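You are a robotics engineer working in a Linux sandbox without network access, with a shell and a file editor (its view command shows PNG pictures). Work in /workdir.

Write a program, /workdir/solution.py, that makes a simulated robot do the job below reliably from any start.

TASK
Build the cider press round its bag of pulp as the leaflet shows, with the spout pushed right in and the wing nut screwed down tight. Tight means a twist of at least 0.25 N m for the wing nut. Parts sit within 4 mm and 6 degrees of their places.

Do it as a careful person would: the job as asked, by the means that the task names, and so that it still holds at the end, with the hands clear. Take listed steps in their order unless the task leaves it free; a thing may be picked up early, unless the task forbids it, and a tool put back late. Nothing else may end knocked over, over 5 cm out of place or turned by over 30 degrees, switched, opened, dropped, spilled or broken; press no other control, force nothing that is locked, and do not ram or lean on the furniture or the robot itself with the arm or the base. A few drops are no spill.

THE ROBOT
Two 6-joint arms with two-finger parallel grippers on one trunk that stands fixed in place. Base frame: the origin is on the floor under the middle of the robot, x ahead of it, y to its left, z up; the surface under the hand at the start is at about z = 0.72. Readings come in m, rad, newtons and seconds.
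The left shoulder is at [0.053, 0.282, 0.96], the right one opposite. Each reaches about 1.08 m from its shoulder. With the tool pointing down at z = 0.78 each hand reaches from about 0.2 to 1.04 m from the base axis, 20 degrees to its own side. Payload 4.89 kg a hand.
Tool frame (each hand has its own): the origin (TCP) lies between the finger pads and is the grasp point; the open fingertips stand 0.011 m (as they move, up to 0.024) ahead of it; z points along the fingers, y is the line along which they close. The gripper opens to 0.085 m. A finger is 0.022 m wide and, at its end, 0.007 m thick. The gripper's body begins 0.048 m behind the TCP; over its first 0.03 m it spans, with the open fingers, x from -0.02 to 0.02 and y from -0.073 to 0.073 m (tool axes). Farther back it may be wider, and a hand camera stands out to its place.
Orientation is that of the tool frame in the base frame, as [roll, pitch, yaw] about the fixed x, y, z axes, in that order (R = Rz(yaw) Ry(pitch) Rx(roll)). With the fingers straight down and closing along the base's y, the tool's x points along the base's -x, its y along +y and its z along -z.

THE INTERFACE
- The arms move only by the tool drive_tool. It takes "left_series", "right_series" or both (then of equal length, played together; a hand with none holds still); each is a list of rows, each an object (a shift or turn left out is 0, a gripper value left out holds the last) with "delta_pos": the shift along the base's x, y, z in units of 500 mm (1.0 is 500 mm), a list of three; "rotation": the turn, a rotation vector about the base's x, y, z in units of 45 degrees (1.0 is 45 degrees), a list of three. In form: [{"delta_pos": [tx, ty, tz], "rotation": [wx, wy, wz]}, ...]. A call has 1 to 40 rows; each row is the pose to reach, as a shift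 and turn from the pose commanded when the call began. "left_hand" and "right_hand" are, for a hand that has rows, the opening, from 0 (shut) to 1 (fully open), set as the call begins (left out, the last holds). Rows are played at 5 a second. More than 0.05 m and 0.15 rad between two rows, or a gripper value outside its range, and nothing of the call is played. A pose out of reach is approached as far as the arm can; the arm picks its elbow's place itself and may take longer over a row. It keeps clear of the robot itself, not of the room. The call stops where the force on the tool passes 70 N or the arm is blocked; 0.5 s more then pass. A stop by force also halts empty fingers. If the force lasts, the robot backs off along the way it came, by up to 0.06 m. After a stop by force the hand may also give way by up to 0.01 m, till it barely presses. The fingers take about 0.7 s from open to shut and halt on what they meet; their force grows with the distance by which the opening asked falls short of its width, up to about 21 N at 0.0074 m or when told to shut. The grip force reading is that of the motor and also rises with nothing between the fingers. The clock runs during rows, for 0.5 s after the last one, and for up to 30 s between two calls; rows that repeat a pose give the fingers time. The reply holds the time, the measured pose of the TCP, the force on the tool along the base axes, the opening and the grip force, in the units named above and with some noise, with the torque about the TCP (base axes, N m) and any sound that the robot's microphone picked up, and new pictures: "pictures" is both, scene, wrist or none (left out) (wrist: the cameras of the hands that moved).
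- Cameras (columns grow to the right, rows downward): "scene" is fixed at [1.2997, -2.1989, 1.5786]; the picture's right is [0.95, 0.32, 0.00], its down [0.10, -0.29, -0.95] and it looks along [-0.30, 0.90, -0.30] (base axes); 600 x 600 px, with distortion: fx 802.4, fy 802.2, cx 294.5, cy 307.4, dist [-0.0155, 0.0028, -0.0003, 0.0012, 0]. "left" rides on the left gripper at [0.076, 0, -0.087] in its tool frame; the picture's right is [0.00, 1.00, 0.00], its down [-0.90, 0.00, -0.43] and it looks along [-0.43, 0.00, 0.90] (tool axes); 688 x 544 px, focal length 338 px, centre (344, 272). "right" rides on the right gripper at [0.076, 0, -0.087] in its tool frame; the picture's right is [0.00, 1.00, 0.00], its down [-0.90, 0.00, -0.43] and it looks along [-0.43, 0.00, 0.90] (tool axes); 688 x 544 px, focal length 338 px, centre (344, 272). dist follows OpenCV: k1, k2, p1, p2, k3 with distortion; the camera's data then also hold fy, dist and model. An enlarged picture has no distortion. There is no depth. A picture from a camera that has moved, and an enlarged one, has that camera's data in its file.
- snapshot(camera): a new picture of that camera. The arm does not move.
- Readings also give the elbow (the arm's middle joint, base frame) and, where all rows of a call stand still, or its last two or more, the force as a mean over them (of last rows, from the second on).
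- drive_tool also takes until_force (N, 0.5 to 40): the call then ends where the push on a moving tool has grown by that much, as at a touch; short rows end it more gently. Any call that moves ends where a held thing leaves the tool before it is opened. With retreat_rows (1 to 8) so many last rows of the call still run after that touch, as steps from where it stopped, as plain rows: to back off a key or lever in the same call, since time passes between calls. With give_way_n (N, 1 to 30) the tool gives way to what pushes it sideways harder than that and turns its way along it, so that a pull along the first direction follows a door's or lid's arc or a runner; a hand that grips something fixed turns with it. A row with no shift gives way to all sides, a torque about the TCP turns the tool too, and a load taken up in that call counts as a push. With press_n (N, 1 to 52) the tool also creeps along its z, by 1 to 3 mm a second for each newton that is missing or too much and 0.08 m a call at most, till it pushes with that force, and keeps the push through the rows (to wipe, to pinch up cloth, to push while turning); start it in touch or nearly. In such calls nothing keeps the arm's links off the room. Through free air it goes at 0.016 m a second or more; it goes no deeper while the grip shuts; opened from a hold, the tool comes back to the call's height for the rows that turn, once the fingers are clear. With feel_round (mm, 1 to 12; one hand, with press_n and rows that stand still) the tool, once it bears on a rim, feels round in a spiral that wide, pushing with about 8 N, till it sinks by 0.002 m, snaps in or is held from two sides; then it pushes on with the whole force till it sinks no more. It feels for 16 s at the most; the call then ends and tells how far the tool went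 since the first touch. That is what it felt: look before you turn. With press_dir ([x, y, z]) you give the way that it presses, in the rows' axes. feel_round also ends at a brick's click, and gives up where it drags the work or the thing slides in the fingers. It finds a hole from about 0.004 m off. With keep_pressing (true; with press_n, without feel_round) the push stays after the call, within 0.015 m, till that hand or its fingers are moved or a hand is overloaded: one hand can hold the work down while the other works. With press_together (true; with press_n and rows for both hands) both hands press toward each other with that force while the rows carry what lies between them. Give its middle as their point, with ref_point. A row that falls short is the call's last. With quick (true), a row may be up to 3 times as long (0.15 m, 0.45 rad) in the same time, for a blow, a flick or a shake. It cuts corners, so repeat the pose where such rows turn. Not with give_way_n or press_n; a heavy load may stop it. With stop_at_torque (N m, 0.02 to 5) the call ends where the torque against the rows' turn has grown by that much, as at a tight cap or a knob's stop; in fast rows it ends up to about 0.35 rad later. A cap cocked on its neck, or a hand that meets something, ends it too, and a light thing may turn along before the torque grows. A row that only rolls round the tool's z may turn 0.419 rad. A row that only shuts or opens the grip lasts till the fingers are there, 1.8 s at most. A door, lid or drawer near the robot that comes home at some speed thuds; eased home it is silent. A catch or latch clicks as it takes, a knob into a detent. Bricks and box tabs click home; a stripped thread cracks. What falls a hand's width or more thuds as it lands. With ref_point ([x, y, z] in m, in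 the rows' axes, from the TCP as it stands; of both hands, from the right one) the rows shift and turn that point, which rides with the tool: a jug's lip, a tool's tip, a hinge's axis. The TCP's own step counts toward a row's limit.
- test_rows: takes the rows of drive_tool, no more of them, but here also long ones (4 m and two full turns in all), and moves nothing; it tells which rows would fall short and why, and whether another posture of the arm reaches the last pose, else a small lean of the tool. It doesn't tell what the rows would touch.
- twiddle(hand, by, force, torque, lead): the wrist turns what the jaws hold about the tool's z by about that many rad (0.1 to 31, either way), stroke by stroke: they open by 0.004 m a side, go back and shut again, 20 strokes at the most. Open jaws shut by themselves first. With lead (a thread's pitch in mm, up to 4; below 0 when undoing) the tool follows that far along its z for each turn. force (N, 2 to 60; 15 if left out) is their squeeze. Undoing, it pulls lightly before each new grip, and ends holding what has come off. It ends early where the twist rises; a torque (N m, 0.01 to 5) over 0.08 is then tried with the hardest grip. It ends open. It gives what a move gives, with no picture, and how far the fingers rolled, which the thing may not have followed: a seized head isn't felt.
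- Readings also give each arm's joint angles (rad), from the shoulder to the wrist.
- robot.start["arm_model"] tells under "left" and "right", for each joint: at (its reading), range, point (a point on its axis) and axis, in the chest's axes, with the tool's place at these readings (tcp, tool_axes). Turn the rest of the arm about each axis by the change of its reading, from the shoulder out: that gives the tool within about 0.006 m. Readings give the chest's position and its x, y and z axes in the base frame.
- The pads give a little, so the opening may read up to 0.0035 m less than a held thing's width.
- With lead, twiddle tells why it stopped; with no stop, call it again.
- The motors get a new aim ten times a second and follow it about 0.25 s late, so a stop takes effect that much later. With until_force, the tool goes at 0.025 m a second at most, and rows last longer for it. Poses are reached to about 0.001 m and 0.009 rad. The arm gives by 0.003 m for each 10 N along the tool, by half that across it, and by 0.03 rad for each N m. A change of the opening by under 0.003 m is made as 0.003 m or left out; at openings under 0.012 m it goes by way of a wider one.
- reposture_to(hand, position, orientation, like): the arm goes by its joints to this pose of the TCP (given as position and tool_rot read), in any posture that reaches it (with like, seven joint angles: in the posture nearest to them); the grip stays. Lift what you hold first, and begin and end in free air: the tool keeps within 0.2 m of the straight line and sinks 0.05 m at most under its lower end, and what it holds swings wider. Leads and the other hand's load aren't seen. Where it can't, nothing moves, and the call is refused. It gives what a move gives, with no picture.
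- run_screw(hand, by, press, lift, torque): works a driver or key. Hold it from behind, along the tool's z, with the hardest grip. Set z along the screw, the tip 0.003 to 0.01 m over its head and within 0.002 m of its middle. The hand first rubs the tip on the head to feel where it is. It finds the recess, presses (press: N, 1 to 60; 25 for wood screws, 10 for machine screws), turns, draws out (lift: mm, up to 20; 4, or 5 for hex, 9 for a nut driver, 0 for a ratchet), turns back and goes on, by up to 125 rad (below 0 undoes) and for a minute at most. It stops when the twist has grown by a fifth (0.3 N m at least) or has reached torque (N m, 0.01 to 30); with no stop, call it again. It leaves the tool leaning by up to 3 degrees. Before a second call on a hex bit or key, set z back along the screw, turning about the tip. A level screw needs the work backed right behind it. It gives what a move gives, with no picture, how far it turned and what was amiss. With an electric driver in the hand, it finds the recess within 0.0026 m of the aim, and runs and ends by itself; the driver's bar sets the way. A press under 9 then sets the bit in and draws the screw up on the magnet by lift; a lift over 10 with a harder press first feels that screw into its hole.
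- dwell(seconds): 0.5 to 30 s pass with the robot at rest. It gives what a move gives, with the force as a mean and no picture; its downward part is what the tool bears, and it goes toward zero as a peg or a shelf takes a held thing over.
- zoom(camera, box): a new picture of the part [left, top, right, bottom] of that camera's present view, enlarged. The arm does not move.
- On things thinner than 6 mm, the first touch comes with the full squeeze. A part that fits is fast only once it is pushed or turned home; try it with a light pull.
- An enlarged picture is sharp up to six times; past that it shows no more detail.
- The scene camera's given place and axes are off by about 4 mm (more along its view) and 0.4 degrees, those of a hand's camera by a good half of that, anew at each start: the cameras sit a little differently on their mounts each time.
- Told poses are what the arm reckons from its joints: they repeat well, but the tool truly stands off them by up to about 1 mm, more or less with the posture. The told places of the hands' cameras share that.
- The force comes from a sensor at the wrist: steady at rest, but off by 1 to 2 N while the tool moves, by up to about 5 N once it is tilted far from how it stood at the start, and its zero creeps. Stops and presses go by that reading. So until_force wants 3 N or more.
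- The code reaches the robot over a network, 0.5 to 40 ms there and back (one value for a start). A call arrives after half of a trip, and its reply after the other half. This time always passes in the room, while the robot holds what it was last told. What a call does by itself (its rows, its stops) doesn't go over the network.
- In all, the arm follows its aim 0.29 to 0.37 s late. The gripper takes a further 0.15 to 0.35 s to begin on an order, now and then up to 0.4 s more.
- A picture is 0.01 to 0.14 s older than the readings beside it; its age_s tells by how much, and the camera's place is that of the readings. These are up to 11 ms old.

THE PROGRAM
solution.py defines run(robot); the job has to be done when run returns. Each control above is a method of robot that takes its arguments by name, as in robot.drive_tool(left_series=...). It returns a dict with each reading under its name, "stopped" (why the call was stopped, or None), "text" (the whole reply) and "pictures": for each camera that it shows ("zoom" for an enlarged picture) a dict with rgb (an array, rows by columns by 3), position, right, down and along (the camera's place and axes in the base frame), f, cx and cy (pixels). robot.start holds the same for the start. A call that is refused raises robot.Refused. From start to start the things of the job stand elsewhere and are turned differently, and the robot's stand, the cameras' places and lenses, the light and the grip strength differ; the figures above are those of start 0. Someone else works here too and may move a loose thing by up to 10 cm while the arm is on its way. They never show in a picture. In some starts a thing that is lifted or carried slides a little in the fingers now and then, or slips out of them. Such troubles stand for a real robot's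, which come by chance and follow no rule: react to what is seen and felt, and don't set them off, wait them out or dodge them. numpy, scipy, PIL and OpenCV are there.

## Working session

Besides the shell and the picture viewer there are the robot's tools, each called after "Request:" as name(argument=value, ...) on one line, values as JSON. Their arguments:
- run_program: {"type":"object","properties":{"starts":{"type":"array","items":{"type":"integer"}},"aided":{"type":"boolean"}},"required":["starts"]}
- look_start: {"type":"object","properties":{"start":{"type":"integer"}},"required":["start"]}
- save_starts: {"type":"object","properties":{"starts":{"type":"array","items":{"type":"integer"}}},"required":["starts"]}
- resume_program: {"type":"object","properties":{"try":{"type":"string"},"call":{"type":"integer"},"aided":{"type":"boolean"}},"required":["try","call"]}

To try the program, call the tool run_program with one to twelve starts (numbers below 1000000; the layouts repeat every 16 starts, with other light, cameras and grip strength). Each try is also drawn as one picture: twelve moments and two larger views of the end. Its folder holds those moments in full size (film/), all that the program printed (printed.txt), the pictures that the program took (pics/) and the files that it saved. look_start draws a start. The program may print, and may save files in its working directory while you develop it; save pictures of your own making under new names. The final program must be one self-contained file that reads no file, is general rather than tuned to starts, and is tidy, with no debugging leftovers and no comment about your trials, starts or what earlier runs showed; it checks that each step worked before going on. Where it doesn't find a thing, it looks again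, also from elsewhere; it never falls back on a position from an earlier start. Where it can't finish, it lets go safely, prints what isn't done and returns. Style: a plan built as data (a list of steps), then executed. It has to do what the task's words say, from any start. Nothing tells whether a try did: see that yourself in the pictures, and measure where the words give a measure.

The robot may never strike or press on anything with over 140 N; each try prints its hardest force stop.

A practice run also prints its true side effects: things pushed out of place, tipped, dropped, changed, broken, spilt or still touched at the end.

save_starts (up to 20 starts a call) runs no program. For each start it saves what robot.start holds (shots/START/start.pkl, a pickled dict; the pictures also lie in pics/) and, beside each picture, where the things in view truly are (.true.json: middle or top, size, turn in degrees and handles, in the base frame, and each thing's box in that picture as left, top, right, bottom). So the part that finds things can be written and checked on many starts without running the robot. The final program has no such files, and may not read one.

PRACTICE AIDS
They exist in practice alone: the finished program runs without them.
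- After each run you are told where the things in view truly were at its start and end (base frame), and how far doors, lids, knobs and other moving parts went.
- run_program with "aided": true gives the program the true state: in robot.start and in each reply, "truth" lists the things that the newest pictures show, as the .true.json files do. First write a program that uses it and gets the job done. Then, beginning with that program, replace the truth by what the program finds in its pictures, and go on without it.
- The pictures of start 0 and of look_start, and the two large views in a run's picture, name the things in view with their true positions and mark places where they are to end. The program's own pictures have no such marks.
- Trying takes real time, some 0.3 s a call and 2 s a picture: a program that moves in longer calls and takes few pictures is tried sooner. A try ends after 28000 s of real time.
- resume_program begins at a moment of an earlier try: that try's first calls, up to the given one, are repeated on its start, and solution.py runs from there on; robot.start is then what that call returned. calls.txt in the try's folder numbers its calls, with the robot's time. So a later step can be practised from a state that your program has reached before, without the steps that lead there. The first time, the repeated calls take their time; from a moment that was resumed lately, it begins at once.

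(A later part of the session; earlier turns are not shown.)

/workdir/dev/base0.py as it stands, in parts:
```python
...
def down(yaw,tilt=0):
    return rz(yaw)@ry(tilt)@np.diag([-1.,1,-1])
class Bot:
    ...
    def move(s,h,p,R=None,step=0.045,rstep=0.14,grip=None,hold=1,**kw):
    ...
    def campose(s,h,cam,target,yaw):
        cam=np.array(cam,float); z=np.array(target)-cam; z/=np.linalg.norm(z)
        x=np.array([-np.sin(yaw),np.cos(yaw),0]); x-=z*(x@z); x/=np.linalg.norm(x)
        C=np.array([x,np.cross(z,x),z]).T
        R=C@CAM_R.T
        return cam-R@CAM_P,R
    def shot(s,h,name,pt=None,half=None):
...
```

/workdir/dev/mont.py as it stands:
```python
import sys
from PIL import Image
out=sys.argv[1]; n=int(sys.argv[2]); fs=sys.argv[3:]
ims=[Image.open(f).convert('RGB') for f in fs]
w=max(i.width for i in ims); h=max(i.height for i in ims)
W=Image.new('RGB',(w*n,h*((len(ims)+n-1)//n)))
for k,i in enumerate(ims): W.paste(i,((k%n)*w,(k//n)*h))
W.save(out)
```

View /workdir/pics/m1.png

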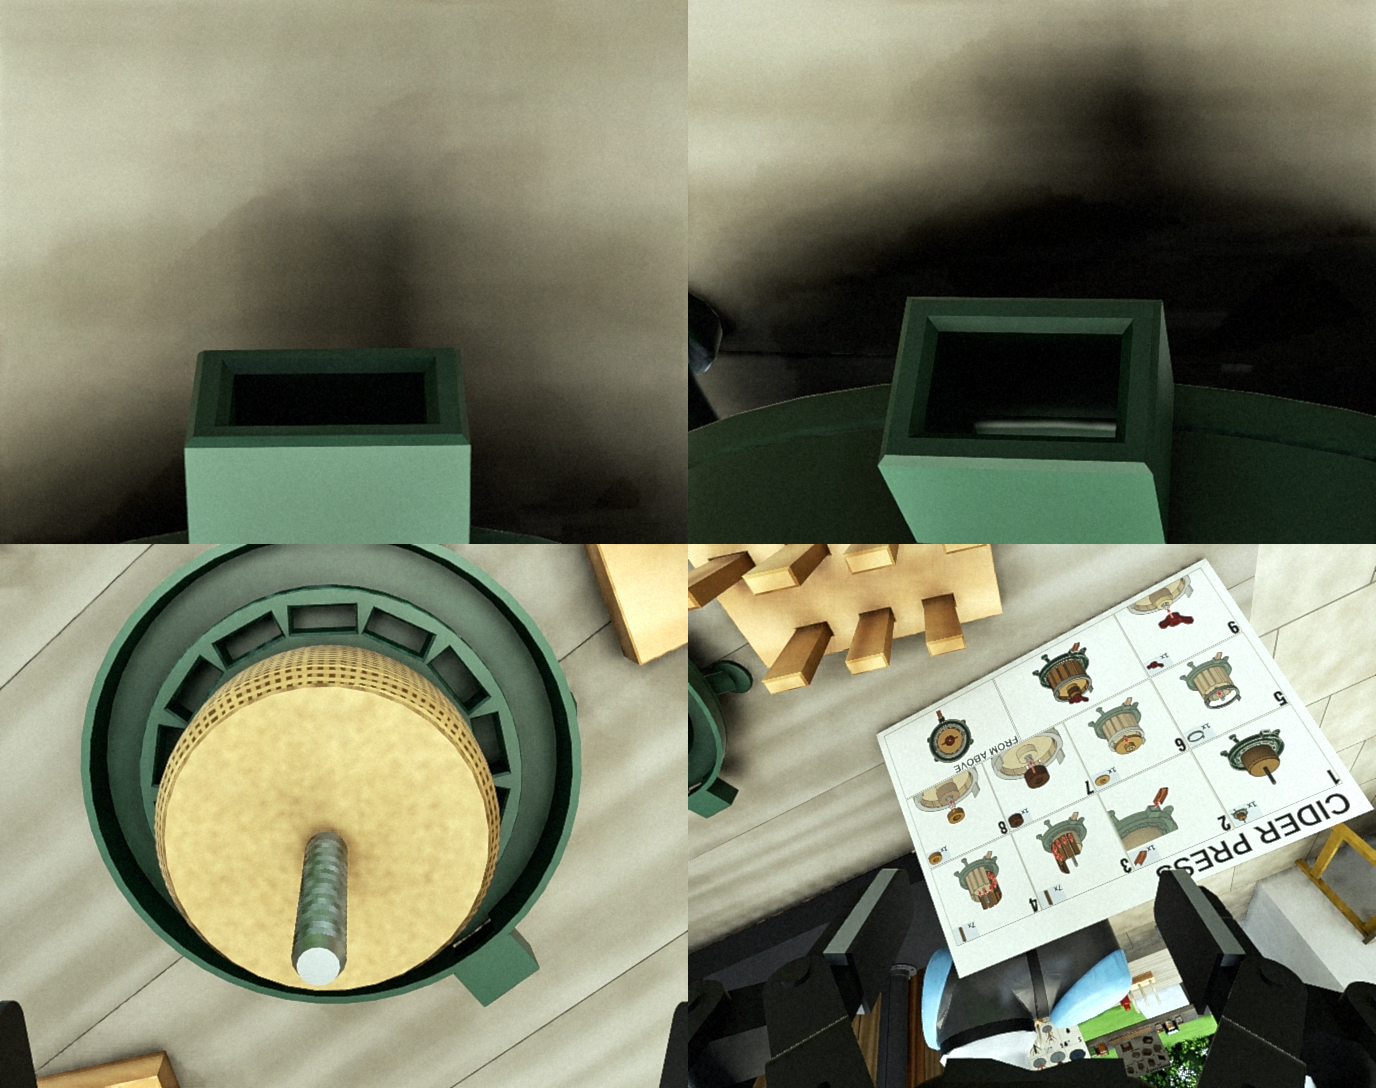

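```bash
cd /workdir/runs/004_start3; python3 - <<'EOF'
import json,cv2,numpy as np
W=np.zeros((1600,2500,3),np.uint8)
for k in range(31,43):
    im=cv2.imread(f'pics/{k:03d}_zoom.png'); j=json.load(open(f'pics/{k:03d}_zoom.json'))
    s=337.9*5/j['f']
    M=np.array([[s,0,(344-180)*5-s*j['cx']],[0,s,(272-100)*5-s*j['cy']]])
    w=cv2.warpAffine(im,M,(2500,1600)); m=cv2.warpAffine(np.ones(im.shape[:2],np.uint8),M,(2500,1600),flags=cv2.INTER_NEAREST)
    m=cv2.erode(m,np.ones((3,3)))
    W[m>0]=w[m>0]
def crop(u,v,r=200):
    M=cv2.getRotationMatrix2D(((u-180)*5,(v-100)*5),160,1.3); M[:,2]+=np.array([r,r])-[(u-180)*5,(v-100)*5]
    return cv2.warpAffine(W,M,(2*r,2*r))
cv2.imwrite('../../pics/m1.png',np.vstack([np.hstack([crop(262,192,250),crop(375,300,250)]),np.hstack([crop(290,330,250),crop(462,270,250)])]))
print(j)
EOF
```

```text
{'position': [0.5499, -0.4984, 1.121], 'right': [-0.3598, -0.9026, 0.2365], 'down': [-0.5747, 0.4141, 0.706], 'along': [-0.735, 0.1181, -0.6676], 'f': 1838.4, 'cx': -738.6, 'cy': 65.3, 'age_s': 0.03}
```

View /workdir/pics/m1.png

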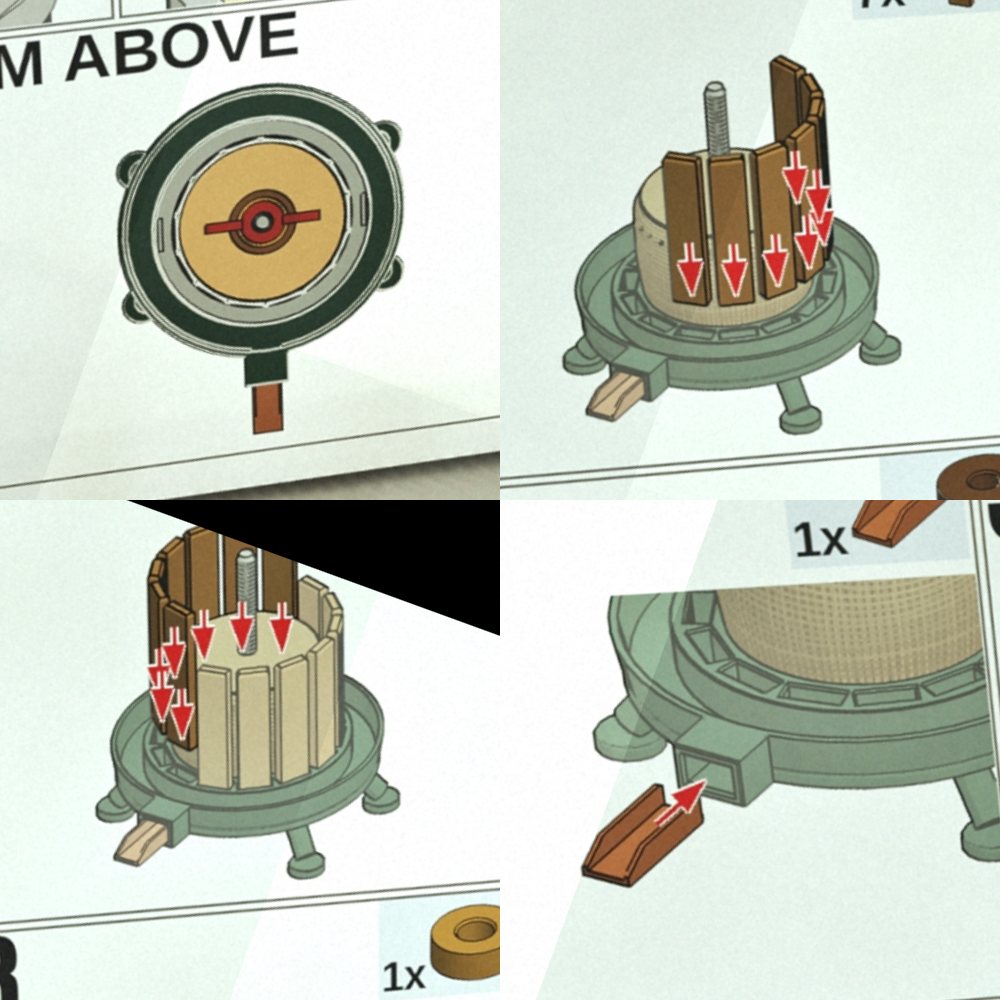

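```bash
cd /workdir/dev; cat > meas.py <<'EOF'
import numpy as np, pickle, cv2, json
from scipy.spatial.transform import Rotation as Rot
from scipy.optimize import least_squares
def rz(a): return Rot.from_rotvec([0,0,a]).as_matrix()
class V:
    def __init__(s,pic):
        if isinstance(pic,str):
            if pic.endswith('.pkl'): pic=pickle.load(open(pic,'rb'))
            else:
                j=json.load(open(pic[:-4]+'.json')); j['rgb']=cv2.imread(pic)[:,:,::-1].copy(); pic=j
        s.rgb=pic['rgb']; s.R=Rot.from_matrix(np.array([pic['right'],pic['down'],pic['along']]).T).as_matrix(); s.t=np.array(pic['position']); s.f=pic['f']; s.c=np.array([pic['cx'],pic['cy']])
        s.g=cv2.GaussianBlur(s.rgb.astype(np.float32),(0,0),0.8); s.he=np.zeros(6)
    def cam(s,he=None):
        he=s.he if he is None else he
        return s.R@Rot.from_rotvec(he[3:]).as_matrix(), s.t+s.R@he[:3]
    def proj(s,P,he=None):
        R,t=s.cam(he); c=(np.asarray(P)-t)@R
        return s.c-0.5+s.f*c[...,:2]/c[...,2:]
    def ray(s,uv):
        R,t=s.cam(); d=np.append((np.array(uv,float)-s.c+0.5)/s.f,1)@R.T; return t,d/np.linalg.norm(d)
    def onz(s,uv,z):
        t,d=s.ray(uv); return t+d*(z-t[2])/d[2]
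def tri(obs):
    A=np.zeros((3,3)); b=np.zeros(3)
    for v,uv in obs:
        t,d=v.ray(uv); M=np.eye(3)-np.outer(d,d); A+=M; b+=M@t
    return np.linalg.solve(A,b)
def edges(v,P,N,reach,sign):
    uv=v.proj(P); T=np.cross(N,[0,0,1.]); t=v.proj(P+1e-4*T)-uv; t/=np.linalg.norm(t,axis=1)[:,None]
    n=np.c_[t[:,1],-t[:,0]]; n*=np.sign(((v.proj(P+1e-4*N)-uv)*n).sum(1))[:,None]
    s=np.arange(-reach-1,reach+1.01,0.5)
    q=uv[:,None,None]+s[None,:,None,None]*n[:,None,None]+np.array([-2,0,2.])[None,None,:,None]*t[:,None,None]
    pr=cv2.remap(v.g,q[...,0].reshape(len(P),-1).astype(np.float32),q[...,1].reshape(len(P),-1).astype(np.float32),cv2.INTER_LINEAR).reshape(len(P),len(s),3,3).mean(2)
    d=pr[:,2:]-pr[:,:-2]
    g=np.where(sign[:,None]==0,np.linalg.norm(d,axis=2),-sign[:,None]*d.sum(2)/1.73)
    k=g[:,1:-1].argmax(1)+1; i=np.arange(len(P)); a,b,c=g[i,k-1],g[i,k],g[i,k+1]
    off=s[k+1]+0.5*np.clip(0.5*(a-c)/np.minimum(a-2*b+c,-1e-6),-1,1)
    H,W=v.rgb.shape[:2]
    ok=(b>5)&(b>=a)&(b>=c)&(uv[:,0]>reach)&(uv[:,0]<W-reach)&(uv[:,1]>reach)&(uv[:,1]<H-reach)
    return uv+off[:,None]*n,n,ok
def circle(r,z,n,sign,a0=0,a1=2*np.pi):
    a=np.linspace(a0,a1,n,endpoint=False); N=np.c_[np.cos(a),np.sin(a),0*a]
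    return N*r+[0,0,z],N,np.full(n,sign)
def seg(p,q,n,sign):
    p,q=np.array(p,float),np.array(q,float); d=q-p; N=np.array([d[1],-d[0],0]); N/=np.linalg.norm(N)
    return p+np.linspace(0.15,0.85,n)[:,None]*d,np.tile(N,(n,1)),np.full(n,sign)
def rect(x0,x1,y0,y1,z,n,sign):
    c=[(x0,y0,z),(x1,y0,z),(x1,y1,z),(x0,y1,z)]
    return cat([seg(c[i],c[(i+1)%4],n,sign) for i in range(4)])
def cat(L): return tuple(np.concatenate(x) for x in zip(*L))
def put(m,a,p=(0,0,0)): return m[0]@rz(a).T+p,m[1]@rz(a).T,m[2]
def fit(views,model,par,free,reaches,vis=None,he=None):
    he_free=he is not None
    x=np.array([par[k] for k in free]+(list(he) if he_free else []))
    def un(x):
        d=dict(par); d.update(zip(free,x)); return d,(x[len(free):] if he_free else None)
    for reach in reaches:
        d,h=un(x); P,N,S=model(d); obs=[]
        for v in views:
            if he_free: v.he=h
            px=reach*v.f/np.linalg.norm(P.mean(0)-v.t)
            m,n,ok=edges(v,P,N,max(2,round(px)),S)
            if vis: ok&=vis(v,P,d)
            obs.append((m,n,ok))
        def res(x):
            d,h=un(x); P=model(d)[0]
            return np.concatenate([((v.proj(P[ok],h)-m[ok])*n[ok]).sum(1) for v,(m,n,ok) in zip(views,obs)]+([h[:3]/0.01,h[3:]/0.02] if he_free else []))
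        r=least_squares(res,x,loss='cauchy',f_scale=max(0.7,px/6),x_scale=1e-3); x=r.x
    d,h=un(x)
    if he_free:
        for v in views: v.he=h
    print('n',len(r.fun),'med',np.median(abs(r.fun)).round(3),{k:round(float(d[k]),5) for k in free},None if h is None else h.round(5))
    return d
def draw(v,P,col=(255,0,0),im=None):
    im=v.rgb.copy() if im is None else im
    for u in v.proj(P): cv2.circle(im,(int(u[0]*16),int(u[1]*16)),12,col,-1,cv2.LINE_AA,4)
    return im
def save(ims,n,fn='/workdir/pics/m1.png',sc=1):
    ims=list(ims)
    while len(ims)%n: ims.append(ims[0]*0)
    W=np.vstack([np.hstack(ims[i:i+n]) for i in range(0,len(ims),n)])
    if sc!=1: W=cv2.resize(W,None,fx=sc,fy=sc,interpolation=cv2.INTER_AREA)
    cv2.imwrite(fn,W[:,:,::-1])
def pan(d):
    L=[circle(d['ro'],d['zr'],120,0),circle(d['ri'],d['zr'],120,-1),circle(d['rs'],d['zs'],60,1)]
    pk=rect(d['rp']-d['pt']/2,d['rp']+d['pt']/2,-d['pw']/2,d['pw']/2,d['zp'],4,-1)
    L+=[put(pk,(k+0.5)*np.pi/7) for k in range(14)]
    w=d['sw']/2; z=d['zk']
    L+=[seg((0.117,-w,z),(d['sl'],-w,z),10,0),seg((d['sl'],-w,z),(d['sl'],w,z),10,0),seg((d['sl'],w,z),(0.117,w,z),10,0)]
    return put(cat(L),d['a'],(d['x'],d['y'],0))
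def panvis(v,P,d):
    ok=np.ones(len(P),bool)
    for z,r in ((0.80,0.066),(0.83,0.067),(0.86,0.066),(0.875,0.063)):
        q=P+(v.t-P)*((z-P[:,2])/(v.t[2]-P[:,2]))[:,None]
        ok&=(np.hypot(q[:,0]-d['x'],q[:,1]-d['y'])>r)|(P[:,2]>z)
    return ok
EOF
cat > t1.py <<'EOF'
from meas import *
R='/workdir/runs/004_start3/'
vs=[V(R+f'cal{i}.pkl') for i in (0,1,2,4,5)]
par=dict(x=0.5385,y=-0.144,a=np.radians(-179),ro=0.115,ri=0.111,zr=0.79,rs=0.005,zs=0.961,rp=0.073,pt=0.013,pw=0.029,zp=0.78,sw=0.033,sl=0.139,zk=0.79)
d=fit(vs,pan,par,['x','y','ro','ri','zr','rs','a'],[0.006,0.004,0.003],panvis,he=np.zeros(6))
d=fit(vs,pan,d,[k for k in par if k!='zs'],[0.004,0.003,0.002,0.0015,0.001],panvis,he=vs[0].he)
save([draw(v,pan(d)[0][panvis(v,pan(d)[0],d)]) for v in vs[:2]],2)
EOF
python3 t1.py
```

```text
n 1847 med 0.382 {'x': 0.53965, 'y': -0.14413, 'ro': 0.10958, 'ri': 0.10958, 'zr': 0.79137, 'rs': 0.00592, 'a': -3.09966} [-0.00296  0.00073  0.00691 -0.00201  0.00647 -0.02068]
n 1963 med 0.214 {'x': 0.54053, 'y': -0.14403, 'a': -3.09561, 'ro': 0.11664, 'ri': 0.11664, 'zr': 0.78166, 'rs': 0.00634, 'rp': 0.07904, 'pt': 0.01369, 'pw': 0.03163, 'zp': 0.78147, 'sw': 0.03701, 'sl': 0.14734, 'zk': 0.78107} [-0.00451 -0.00283 -0.00991 -0.00542  0.01014 -0.02973]
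```

View /workdir/pics/m1.png

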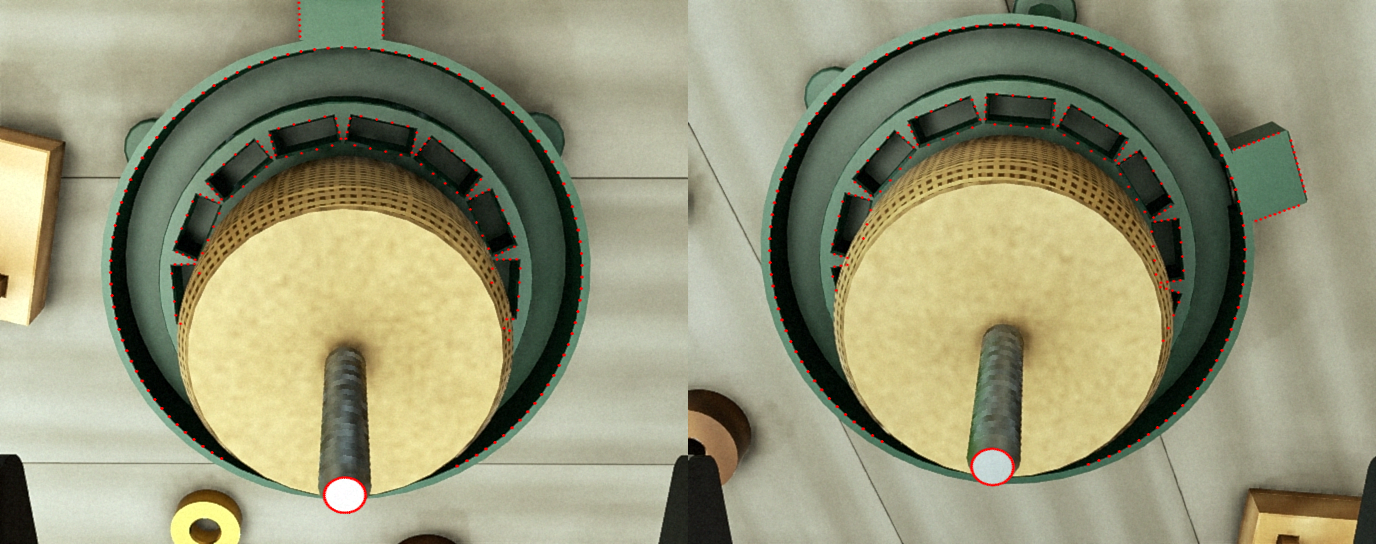

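```bash
cd /workdir/dev; cat > e3.py <<'EOF'
def run(robot):
    b=Bot(robot); h='right'
    P=np.array([0.4755,-0.077,0.79])
    b.move('left',[0.45,0.5,1.12])
    b.move(h,[0.584,-0.197,1.15])
    views=[(0,-0.18,0,0.40),(0,0.06,0.1,0.36),(0,0.0,-0.14,0.42),(70,0.1,-0.05,0.38),(140,0.15,-0.15,0.4),(140,-0.02,0.0,0.45),(70,-0.1,-0.15,0.36),(-40,-0.05,-0.05,0.5),(-100,0.05,0.15,0.38),(-130,0.03,-0.03,0.37),(-60,-0.12,0.1,0.4)]
    for i,(yaw,dx,dy,dz) in enumerate(views):
        p,R=b.campose(h,P+[dx,dy,dz],P+0.02*rz(np.radians(yaw))[:,0],np.radians(yaw))
        r=b.move(h,p,R,hold=3); print(i,np.round(p-r['right_position'],4))
        b.shot(h,f'cal{i}',P+[0,0,0.02],0.135)
    b.move(h,[0.6,-0.1,1.1],down(0))
    for name,q,half in [('block',[0.68,-0.152,0.732],0.035),('nut',[0.693,-0.032,0.735],0.05),('spout',[0.725,0.05,0.728],0.04),('washer',[0.753,-0.228,0.727],0.03),('hoop',[0.699,-0.425,0.735],0.1),('rack',[0.5,-0.36,0.82],0.1),('plate',[0.735,0.315,0.735],0.075)]:
        q=np.array(q)
        if name=='plate':
            b.move(h,[0.55,-0.4,1.1],down(0)); h='left'
        for i,(yaw,d) in enumerate([(0,[0,0,0.3]),(60,[-0.02,-0.2,0.24]),(-60,[-0.02,0.2,0.24])]):
            if name in('hoop','rack'): d=np.array(d)*1.2
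            p,R=b.campose(h,q+d,q,np.radians(yaw)); b.move(h,p,R,hold=3)
            b.shot(h,f'{name}{i}',q,half)
            b.move(h,[q[0],q[1],1.05],down(0)) if i else None
EOF
cat base0.py e3.py > ../solution.py
```

```text
(no output)
```

Request:
run_program(starts=[0])

```text
start 0: the program ran to its end; ended at 144 s after 82 calls; force stops 0; side effects: none; picture: runs/005_start0/film.png
truly, at the start (base frame, m): press pan middle [0.488, -0.076, 0.84], turned 95.0 degrees; oak stave middle [0.517, -0.447, 0.79], turned 174.0 degrees; oak stave middle [0.523, -0.39, 0.79], turned 174.0 degrees; oak stave middle [0.53, -0.332, 0.79], turned 174.0 degrees; oak stave middle [0.536, -0.274, 0.79], turned 174.0 degrees; oak stave middle [0.464, -0.412, 0.79], turned 174.0 degrees; oak stave middle [0.471, -0.355, 0.79], turned 174.0 degrees; oak stave middle [0.477, -0.297, 0.79], turned 174.0 degrees; oak stave middle [0.523, 0.11, 0.79], turned -177.0 degrees; oak stave middle [0.52, 0.167, 0.79], turned -177.0 degrees; oak stave middle [0.517, 0.225, 0.79], turned -177.0 degrees; oak stave middle [0.514, 0.283, 0.79], turned -177.0 degrees; oak stave middle [0.466, 0.136, 0.79], turned -177.0 degrees; oak stave middle [0.463, 0.193, 0.79], turned -177.0 degrees; oak stave middle [0.46, 0.251, 0.79], turned -177.0 degrees; basket hoop middle [0.699, -0.425, 0.741], turned -52.0 degrees
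truly, at the end (base frame, m): press pan middle [0.488, -0.076, 0.84], turned 95.0 degrees; oak stave middle [0.517, -0.447, 0.79], turned 174.0 degrees; oak stave middle [0.523, -0.39, 0.79], turned 174.0 degrees; oak stave middle [0.53, -0.332, 0.79], turned 174.0 degrees; oak stave middle [0.536, -0.274, 0.79], turned 174.0 degrees; oak stave middle [0.464, -0.412, 0.79], turned 174.0 degrees; oak stave middle [0.471, -0.355, 0.79], turned 174.0 degrees; oak stave middle [0.477, -0.297, 0.79], turned 174.0 degrees; oak stave middle [0.523, 0.11, 0.79], turned -177.0 degrees; oak stave middle [0.52, 0.167, 0.79], turned -177.0 degrees; oak stave middle [0.517, 0.225, 0.79], turned -177.0 degrees; oak stave middle [0.514, 0.283, 0.79], turned -177.0 degrees; oak stave middle [0.466, 0.136, 0.79], turned -177.0 degrees; oak stave middle [0.463, 0.193, 0.79], turned -177.0 degrees; oak stave middle [0.46, 0.251, 0.79], turned -177.0 degrees; basket hoop middle [0.699, -0.425, 0.741], turned -52.0 degrees
0 [-0.0006  0.0006  0.0004]
1 [ 0.0001 -0.     -0.0001]
2 [-0.0001  0.0001  0.0001]
3 [ 0.0001 -0.0005  0.0002]
4 [ 0.0001  0.0004 -0.0002]
5 [-0.0001  0.0002 -0.    ]
6 [-0.0001 -0.0007 -0.0003]
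7 [0.0004 0.0008 0.0003]
8 [-0.0005 -0.0002  0.0001]
9 [ 0.0005  0.     -0.0002]
10 [-0.0007 -0.0003  0.0001]
```

```bash
cd /workdir/dev; cat > t1.py <<'EOF'
from meas import *
R='/workdir/runs/005_start0/'
vs=[V(R+f'cal{i}.pkl') for i in range(11)]
par=dict(x=0.4755,y=-0.077,a=np.radians(5),ro=0.1152,ri=0.111,zr=0.79,rs=0.0059,zs=0.961,rp=0.0745,pt=0.013,pw=0.030,zp=0.79,sw=0.035,sl=0.139,zk=0.79)
d=fit(vs,pan,par,['x','y','a'],[0.005,0.003,0.002],panvis,he=np.zeros(6))
d=fit(vs,pan,d,[k for k in par],[0.002,0.0015,0.001,0.001],panvis,he=vs[0].he)
pickle.dump((d,vs[0].he),open('pan0.pkl','wb'))
for v in vs:
    e=fit([v],pan,d,['x','y','a'],[0.001],panvis)
save([draw(v,pan(d)[0][panvis(v,pan(d)[0],d)]) for v in vs[3:5]],2)
EOF
python3 t1.py; cd ../runs/005_start0; python3 ../../dev/mont.py ../../pics/m2.png 3 spout1.png spout2.png nut1.png nut2.png plate1.png rack0.png
```

```text
n 4306 med 0.41 {'x': 0.47621, 'y': -0.07761, 'a': 0.08209} [-0.00206 -0.002   -0.00021  0.00012 -0.00379 -0.00013]
n 4236 med 0.28 {'x': 0.4762, 'y': -0.0776, 'a': 0.08273, 'ro': 0.11483, 'ri': 0.1106, 'zr': 0.78964, 'rs': 0.00601, 'zs': 0.961, 'rp': 0.07494, 'pt': 0.01288, 'pw': 0.0299, 'zp': 0.7899, 'sw': 0.0351, 'sl': 0.13994, 'zk': 0.78975} [-0.00189 -0.00169  0.00115  0.00105 -0.00416 -0.00087]
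n 369 med 0.172 {'x': 0.47636, 'y': -0.07767, 'a': 0.08246} None
n 365 med 0.226 {'x': 0.47596, 'y': -0.07748, 'a': 0.08186} None
n 404 med 0.146 {'x': 0.47592, 'y': -0.07757, 'a': 0.08351} None
n 399 med 0.209 {'x': 0.47627, 'y': -0.07764, 'a': 0.08287} None
n 356 med 0.19 {'x': 0.4762, 'y': -0.07776, 'a': 0.0834} None
n 410 med 0.147 {'x': 0.47661, 'y': -0.07737, 'a': 0.08274} None
n 365 med 0.203 {'x': 0.47608, 'y': -0.0775, 'a': 0.08335} None
n 423 med 0.14 {'x': 0.47649, 'y': -0.07767, 'a': 0.08298} None
n 368 med 0.179 {'x': 0.47621, 'y': -0.07756, 'a': 0.08248} None
n 380 med 0.171 {'x': 0.47608, 'y': -0.07771, 'a': 0.08222} None
n 389 med 0.168 {'x': 0.47611, 'y': -0.07759, 'a': 0.08236} None
```

View /workdir/pics/m2.png

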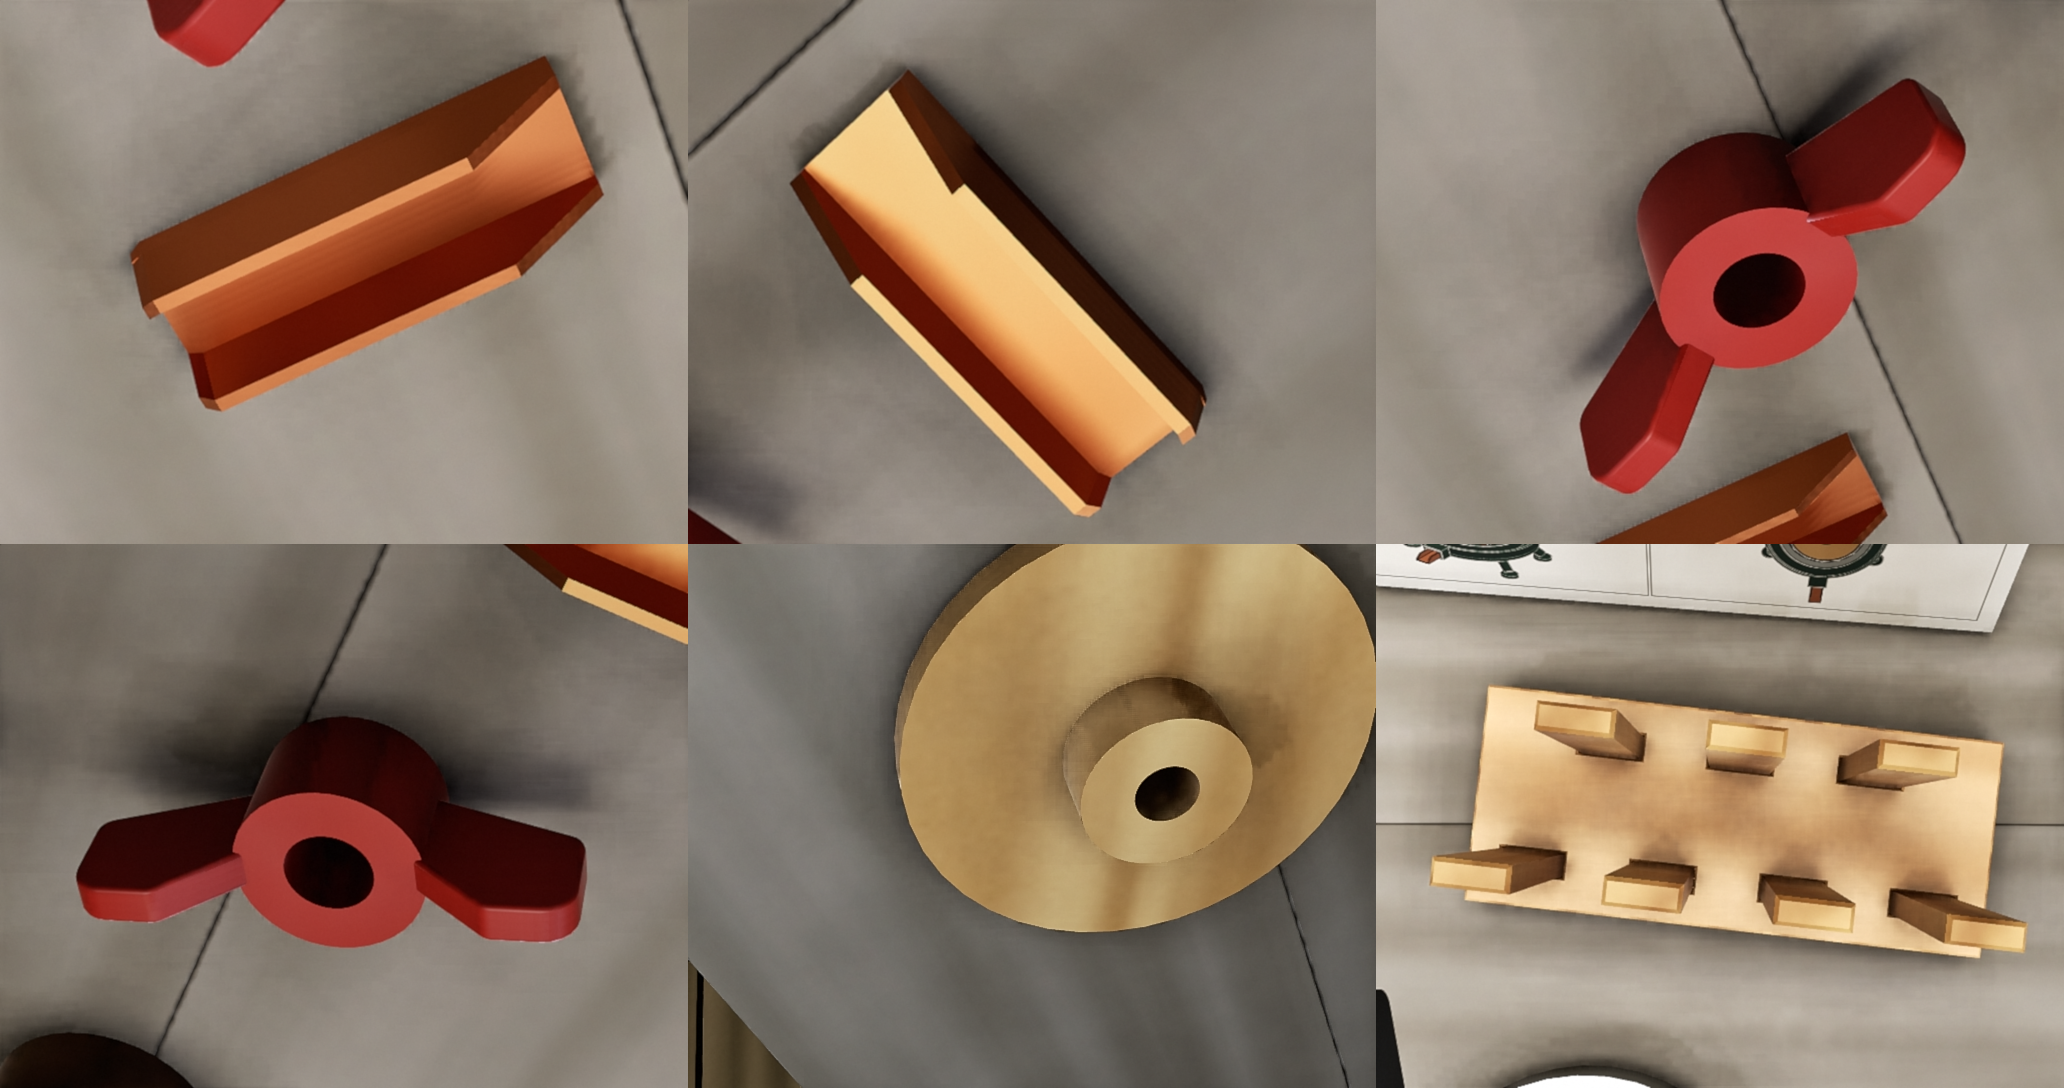

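```bash
cd /workdir/dev; cat > t2.py <<'EOF'
from meas import *
R='/workdir/runs/005_start0/'
_,he=pickle.load(open('pan0.pkl','rb'))
def L(n):
    vs=[V(R+f'{n}{i}.pkl') for i in range(3)]
    for v in vs: v.he=he if n!='plate' else he*0
    return vs
def ring(d): return put(cat([circle(d['ro'],d['z'],80,0),circle(d['ri'],d['z'],50,-1)]),0,(d['x'],d['y'],0))
import sys
ims=[]
def blob(v,z):
    g=v.g.mean(2); g=cv2.GaussianBlur(g,(0,0),12); g[:100]=255; g[-100:]=255; g[:,:150]=255; g[:,-150:]=255
    y,x=np.unravel_index(g.argmin(),g.shape); return v.onz((x,y),z)
for n,ro,ri,z in [('block',0.025,0.009,0.744),('washer',0.02,0.009,0.732),('nut',0.017,0.0075,0.742)]:
    vs=L(n); c=blob(vs[0],z)
    d=fit(vs[:1],ring,dict(x=c[0],y=c[1],z=z,ro=ro,ri=ri),['x','y','ro','ri'],[0.004,0.003,0.001])
    print(n); d=fit(vs,ring,d,['x','y','z','ro','ri'],[0.003,0.002,0.001,0.0005])
    ims.append(draw(vs[1],ring(d)[0]))
vs=L('hoop'); d=fit(vs,ring,dict(x=0.699,y=-0.425,z=0.737,ro=0.086,ri=0.072),['x','y','z','ro','ri'],[0.004,0.002,0.001]); ims.append(draw(vs[1],ring(d)[0]))
vs=L('plate'); c=vs[1].onz((480,250),0.75)
def pl(d): return put(cat([circle(d['ro'],d['z'],80,0),circle(d['ri'],d['z'],50,-1),circle(d['rd'],d['zd'],120,0)]),0,(d['x'],d['y'],0))
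c=blob(vs[0],0.75)
d=fit(vs,pl,dict(x=c[0],y=c[1],z=0.75,ro=0.022,ri=0.008,rd=0.066,zd=0.73),['x','y','z','ro','ri','rd','zd'],[0.004,0.003,0.002,0.001]); ims.append(draw(vs[1],pl(d)[0]))
vs=L('spout')
for nm,a,b in [('topfrontL',(467,158),(965-688,184)),('topfrontR',(521,276),(852-688,283)),('plugR',(222,411),(1077-688,513)),('lipR',(602,194),(790-688,182)),('lipbotL',(546,57),(908-688,69)),('lipL',(558,77),(908-688,69))]:
    print(nm,tri([(vs[1],a),(vs[2],b)]).round(4))
vs=L('nut')
ims.append(L('spout')[0].rgb)
save(ims,3,sc=0.75)
EOF
python3 t2.py
```

```text
n 121 med 0.064 {'x': 0.67101, 'y': -0.15681, 'ro': 0.02715, 'ri': 0.01031} None
block
n 379 med 0.408 {'x': 0.67099, 'y': -0.15703, 'z': 0.74636, 'ro': 0.02693, 'ri': 0.01022} None
n 113 med 0.161 {'x': 0.73864, 'y': -0.23106, 'ro': 0.02115, 'ri': 0.00998} None
washer
n 341 med 0.273 {'x': 0.73839, 'y': -0.2311, 'z': 0.73432, 'ro': 0.02096, 'ri': 0.0099} None
n 120 med 0.31 {'x': 0.69074, 'y': -0.03738, 'ro': 0.01815, 'ri': 0.00829} None
nut
n 362 med 0.331 {'x': 0.69045, 'y': -0.03735, 'z': 0.74423, 'ro': 0.01797, 'ri': 0.00832} None
n 384 med 0.161 {'x': 0.70027, 'y': -0.42542, 'z': 0.73905, 'ro': 0.08566, 'ri': 0.07207} None
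n 393 med 0.287 {'x': 0.70124, 'y': 0.31216, 'z': 0.75182, 'ro': 0.02311, 'ri': 0.00869, 'rd': 0.06671, 'zd': 0.73186} None
topfrontL [0.7057 0.0452 0.7147]
topfrontR [0.7036 0.0384 0.7513]
plugR [0.7485 0.0393 0.7514]
lipR [0.6887 0.038  0.7428]
lipbotL [0.6885 0.0448 0.7   ]
lipL [0.6882 0.0464 0.7039]
```

View /workdir/pics/m1.png

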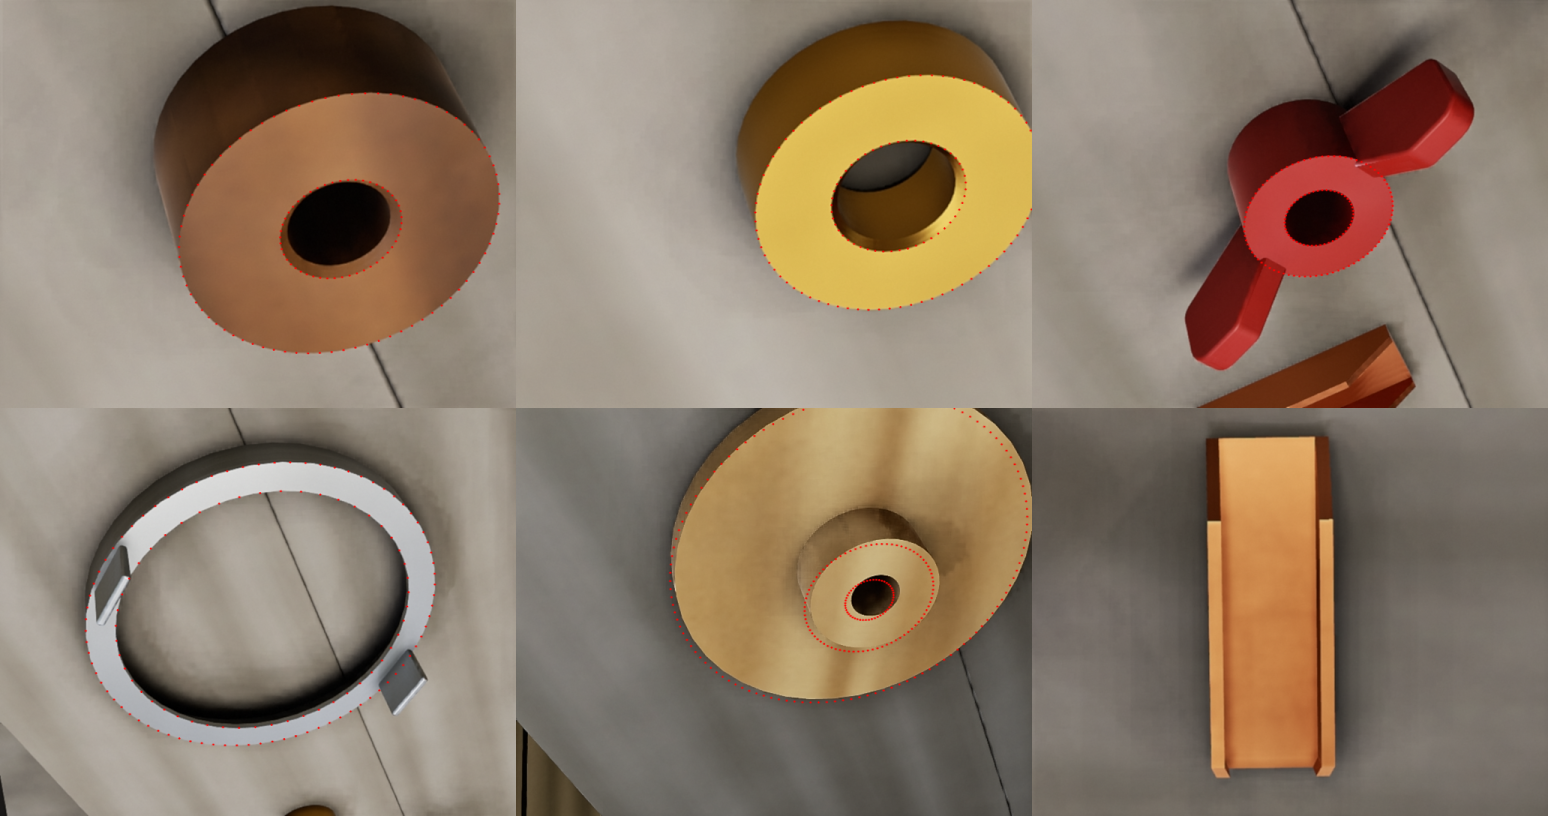

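```bash
cd /workdir/dev; cat > t3.py <<'EOF'
from meas import *
np.set_printoptions(suppress=True)
R='/workdir/runs/005_start0/'
pd,he=pickle.load(open('pan0.pkl','rb'))
def L(n):
    vs=[V(R+f'{n}{i}.pkl') for i in range(3)]
    for v in vs: v.he=he if n!='plate' else he*0
    return vs
vs=L('spout')
k=1/0.75
for nm,a,b,c in [('topfront near',(467,158),(852-688,283),((1207-1032)*k,(521-408)*k)),('topfront far',(521,276),(965-688,184),((1333-1032)*k,(519-408)*k)),('plug far',(222,411),(1195-688,437),((1331-1032)*k,(776-408)*k)),('lip far',(602,194),(908-688,69),((1329-1032)*k,(436-408)*k))]:
    print(nm,tri([(vs[1],a),(vs[2],b),(vs[0],c)]).round(4))
print('lipbot near',vs[1].onz((546,57),0.72).round(4),'plug bot near',vs[1].onz((139,241),0.72).round(4))
vs=L('nut'); c=np.array([0.69045,-0.03735,0.72])
# wing plane
t=[vs[0].onz(u,0.754) for u in [(0,0)]]
ims=[vs[0].rgb,L('rack')[1].rgb,L('hoop')[0].rgb]
vs=[V(R+f'cal{i}.pkl') for i in range(11)]
for v in vs: v.he=he
def bag(d): return put(circle(d['r'],d['z'],100,1),0,(pd['x'],pd['y'],0))
fit(vs,bag,dict(r=0.062,z=0.872),['r','z'],[0.004,0.002,0.001])
def floor(d): return put(circle(d['r'],d['z'],100,1),0,(pd['x'],pd['y'],0))
d=fit(vs,floor,dict(r=0.111,z=0.773),['z'],[0.002,0.001],lambda v,P,d: ((P-[pd['x'],pd['y'],0])[:,:2]*(v.t-P)[:,:2]).sum(1)<-0.01)
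def ringo(d): return put(circle(d['r'],d['z'],100,1),0,(pd['x'],pd['y'],0))
d=fit(vs,ringo,dict(r=0.087,z=0.79),['r','z'],[0.002,0.001],lambda v,P,d: panvis(v,P,pd))
# stave tops
vs=L('rack')
def st(d): return put(rect(-d['t']/2,d['t']/2,-d['w']/2,d['w']/2,d['z'],8,0),d['a'],(d['x'],d['y'],0))
for x,y in [(0.517,-0.447),(0.523,-0.39),(0.53,-0.332),(0.536,-0.274),(0.464,-0.412),(0.471,-0.355),(0.477,-0.297)]:
    fit(vs,st,dict(x=x+0.001,y=y,z=0.854,a=np.radians(-6),t=0.007,w=0.024),['x','y','z','a','t','w'],[0.001,0.0007])
# socket, start 3
R3='/workdir/runs/004_start3/'
vs=[V(R3+f'cal{i}.pkl') for i in (0,1,2,4,5)]+[V(R3+'sock0.pkl'),V(R3+'sock1.pkl')]
p=dict(pd); p.update(x=0.5395,y=-0.144,a=np.radians(-179))
p=fit(vs[:6],pan,p,['x','y','a'],[0.004,0.003,0.002,0.001],panvis,he=np.zeros(6)); vs[6].he=vs[0].he
def loc(P): return ((P-[p['x'],p['y'],0])@rz(p['a'])).round(4)
for nm,a,b in [('top-l',(186,446),(878-688,464)),('top-r',(470,445),(1153-688,471)),('bot-l',(203,351),(909-688,297)),('mouth bl',(222,362),(926-688,316)),('mouth br',(436,360),(1133-688,319)),('mouth tl',(215,425),(905-688,437)),('mouth tr',(440,424),(1116-688,442)),('in bl',(235,375),(937-688,331)),('in br',(424,373),(1121-688,333))]:
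    print(nm,loc(tri([(vs[5],a),(vs[6],b)])))
save(ims,3,sc=1)
EOF
python3 t3.py
```

```text
topfront near [0.7047 0.0297 0.7342]
topfront far [0.7043 0.0536 0.7343]
plug far [0.7533 0.0539 0.7353]
lip far [0.6882 0.0541 0.7236]
lipbot near [0.6886 0.0299 0.72  ] plug bot near [0.7527 0.0308 0.72  ]
n 1077 med 0.398 {'r': 0.06082, 'z': 0.86905} None
n 34 med 0.805 {'z': 0.77219} None
n 747 med 0.327 {'r': 0.08756, 'z': 0.78911} None
n 95 med 0.237 {'x': 0.51809, 'y': -0.44774, 'z': 0.85437, 'a': -0.11357, 't': 0.00817, 'w': 0.02418} None
n 90 med 0.233 {'x': 0.52409, 'y': -0.39012, 'z': 0.85444, 'a': -0.11861, 't': 0.00725, 'w': 0.02414} None
n 96 med 0.339 {'x': 0.53104, 'y': -0.33267, 'z': 0.85445, 'a': -0.11046, 't': 0.00827, 'w': 0.02409} None
n 83 med 0.303 {'x': 0.53697, 'y': -0.27509, 'z': 0.85457, 'a': -0.10877, 't': 0.00724, 'w': 0.02406} None
n 82 med 0.217 {'x': 0.4652, 'y': -0.41266, 'z': 0.85427, 'a': -0.11428, 't': 0.00716, 'w': 0.02412} None
n 96 med 0.311 {'x': 0.47168, 'y': -0.35517, 'z': 0.85437, 'a': -0.11349, 't': 0.00707, 'w': 0.02413} None
n 96 med 0.275 {'x': 0.47812, 'y': -0.29763, 'z': 0.85449, 'a': -0.11079, 't': 0.00707, 'w': 0.02415} None
n 1929 med 0.229 {'x': 0.53977, 'y': -0.14443, 'a': -3.12567} [-0.00041  0.00032  0.00461 -0.00205 -0.00097 -0.0019 ]
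top-l [0.1401 0.0172 0.7909]
top-r [ 0.1396 -0.0175  0.7904]
bot-l [0.1405 0.0167 0.7666]
mouth bl [0.1403 0.014  0.7694]
mouth br [ 0.1402 -0.014   0.7694]
mouth tl [0.1412 0.0139 0.7876]
mouth tr [ 0.141  -0.0134  0.7875]
in bl [0.1393 0.0123 0.7711]
in br [ 0.1391 -0.0124  0.7709]
```

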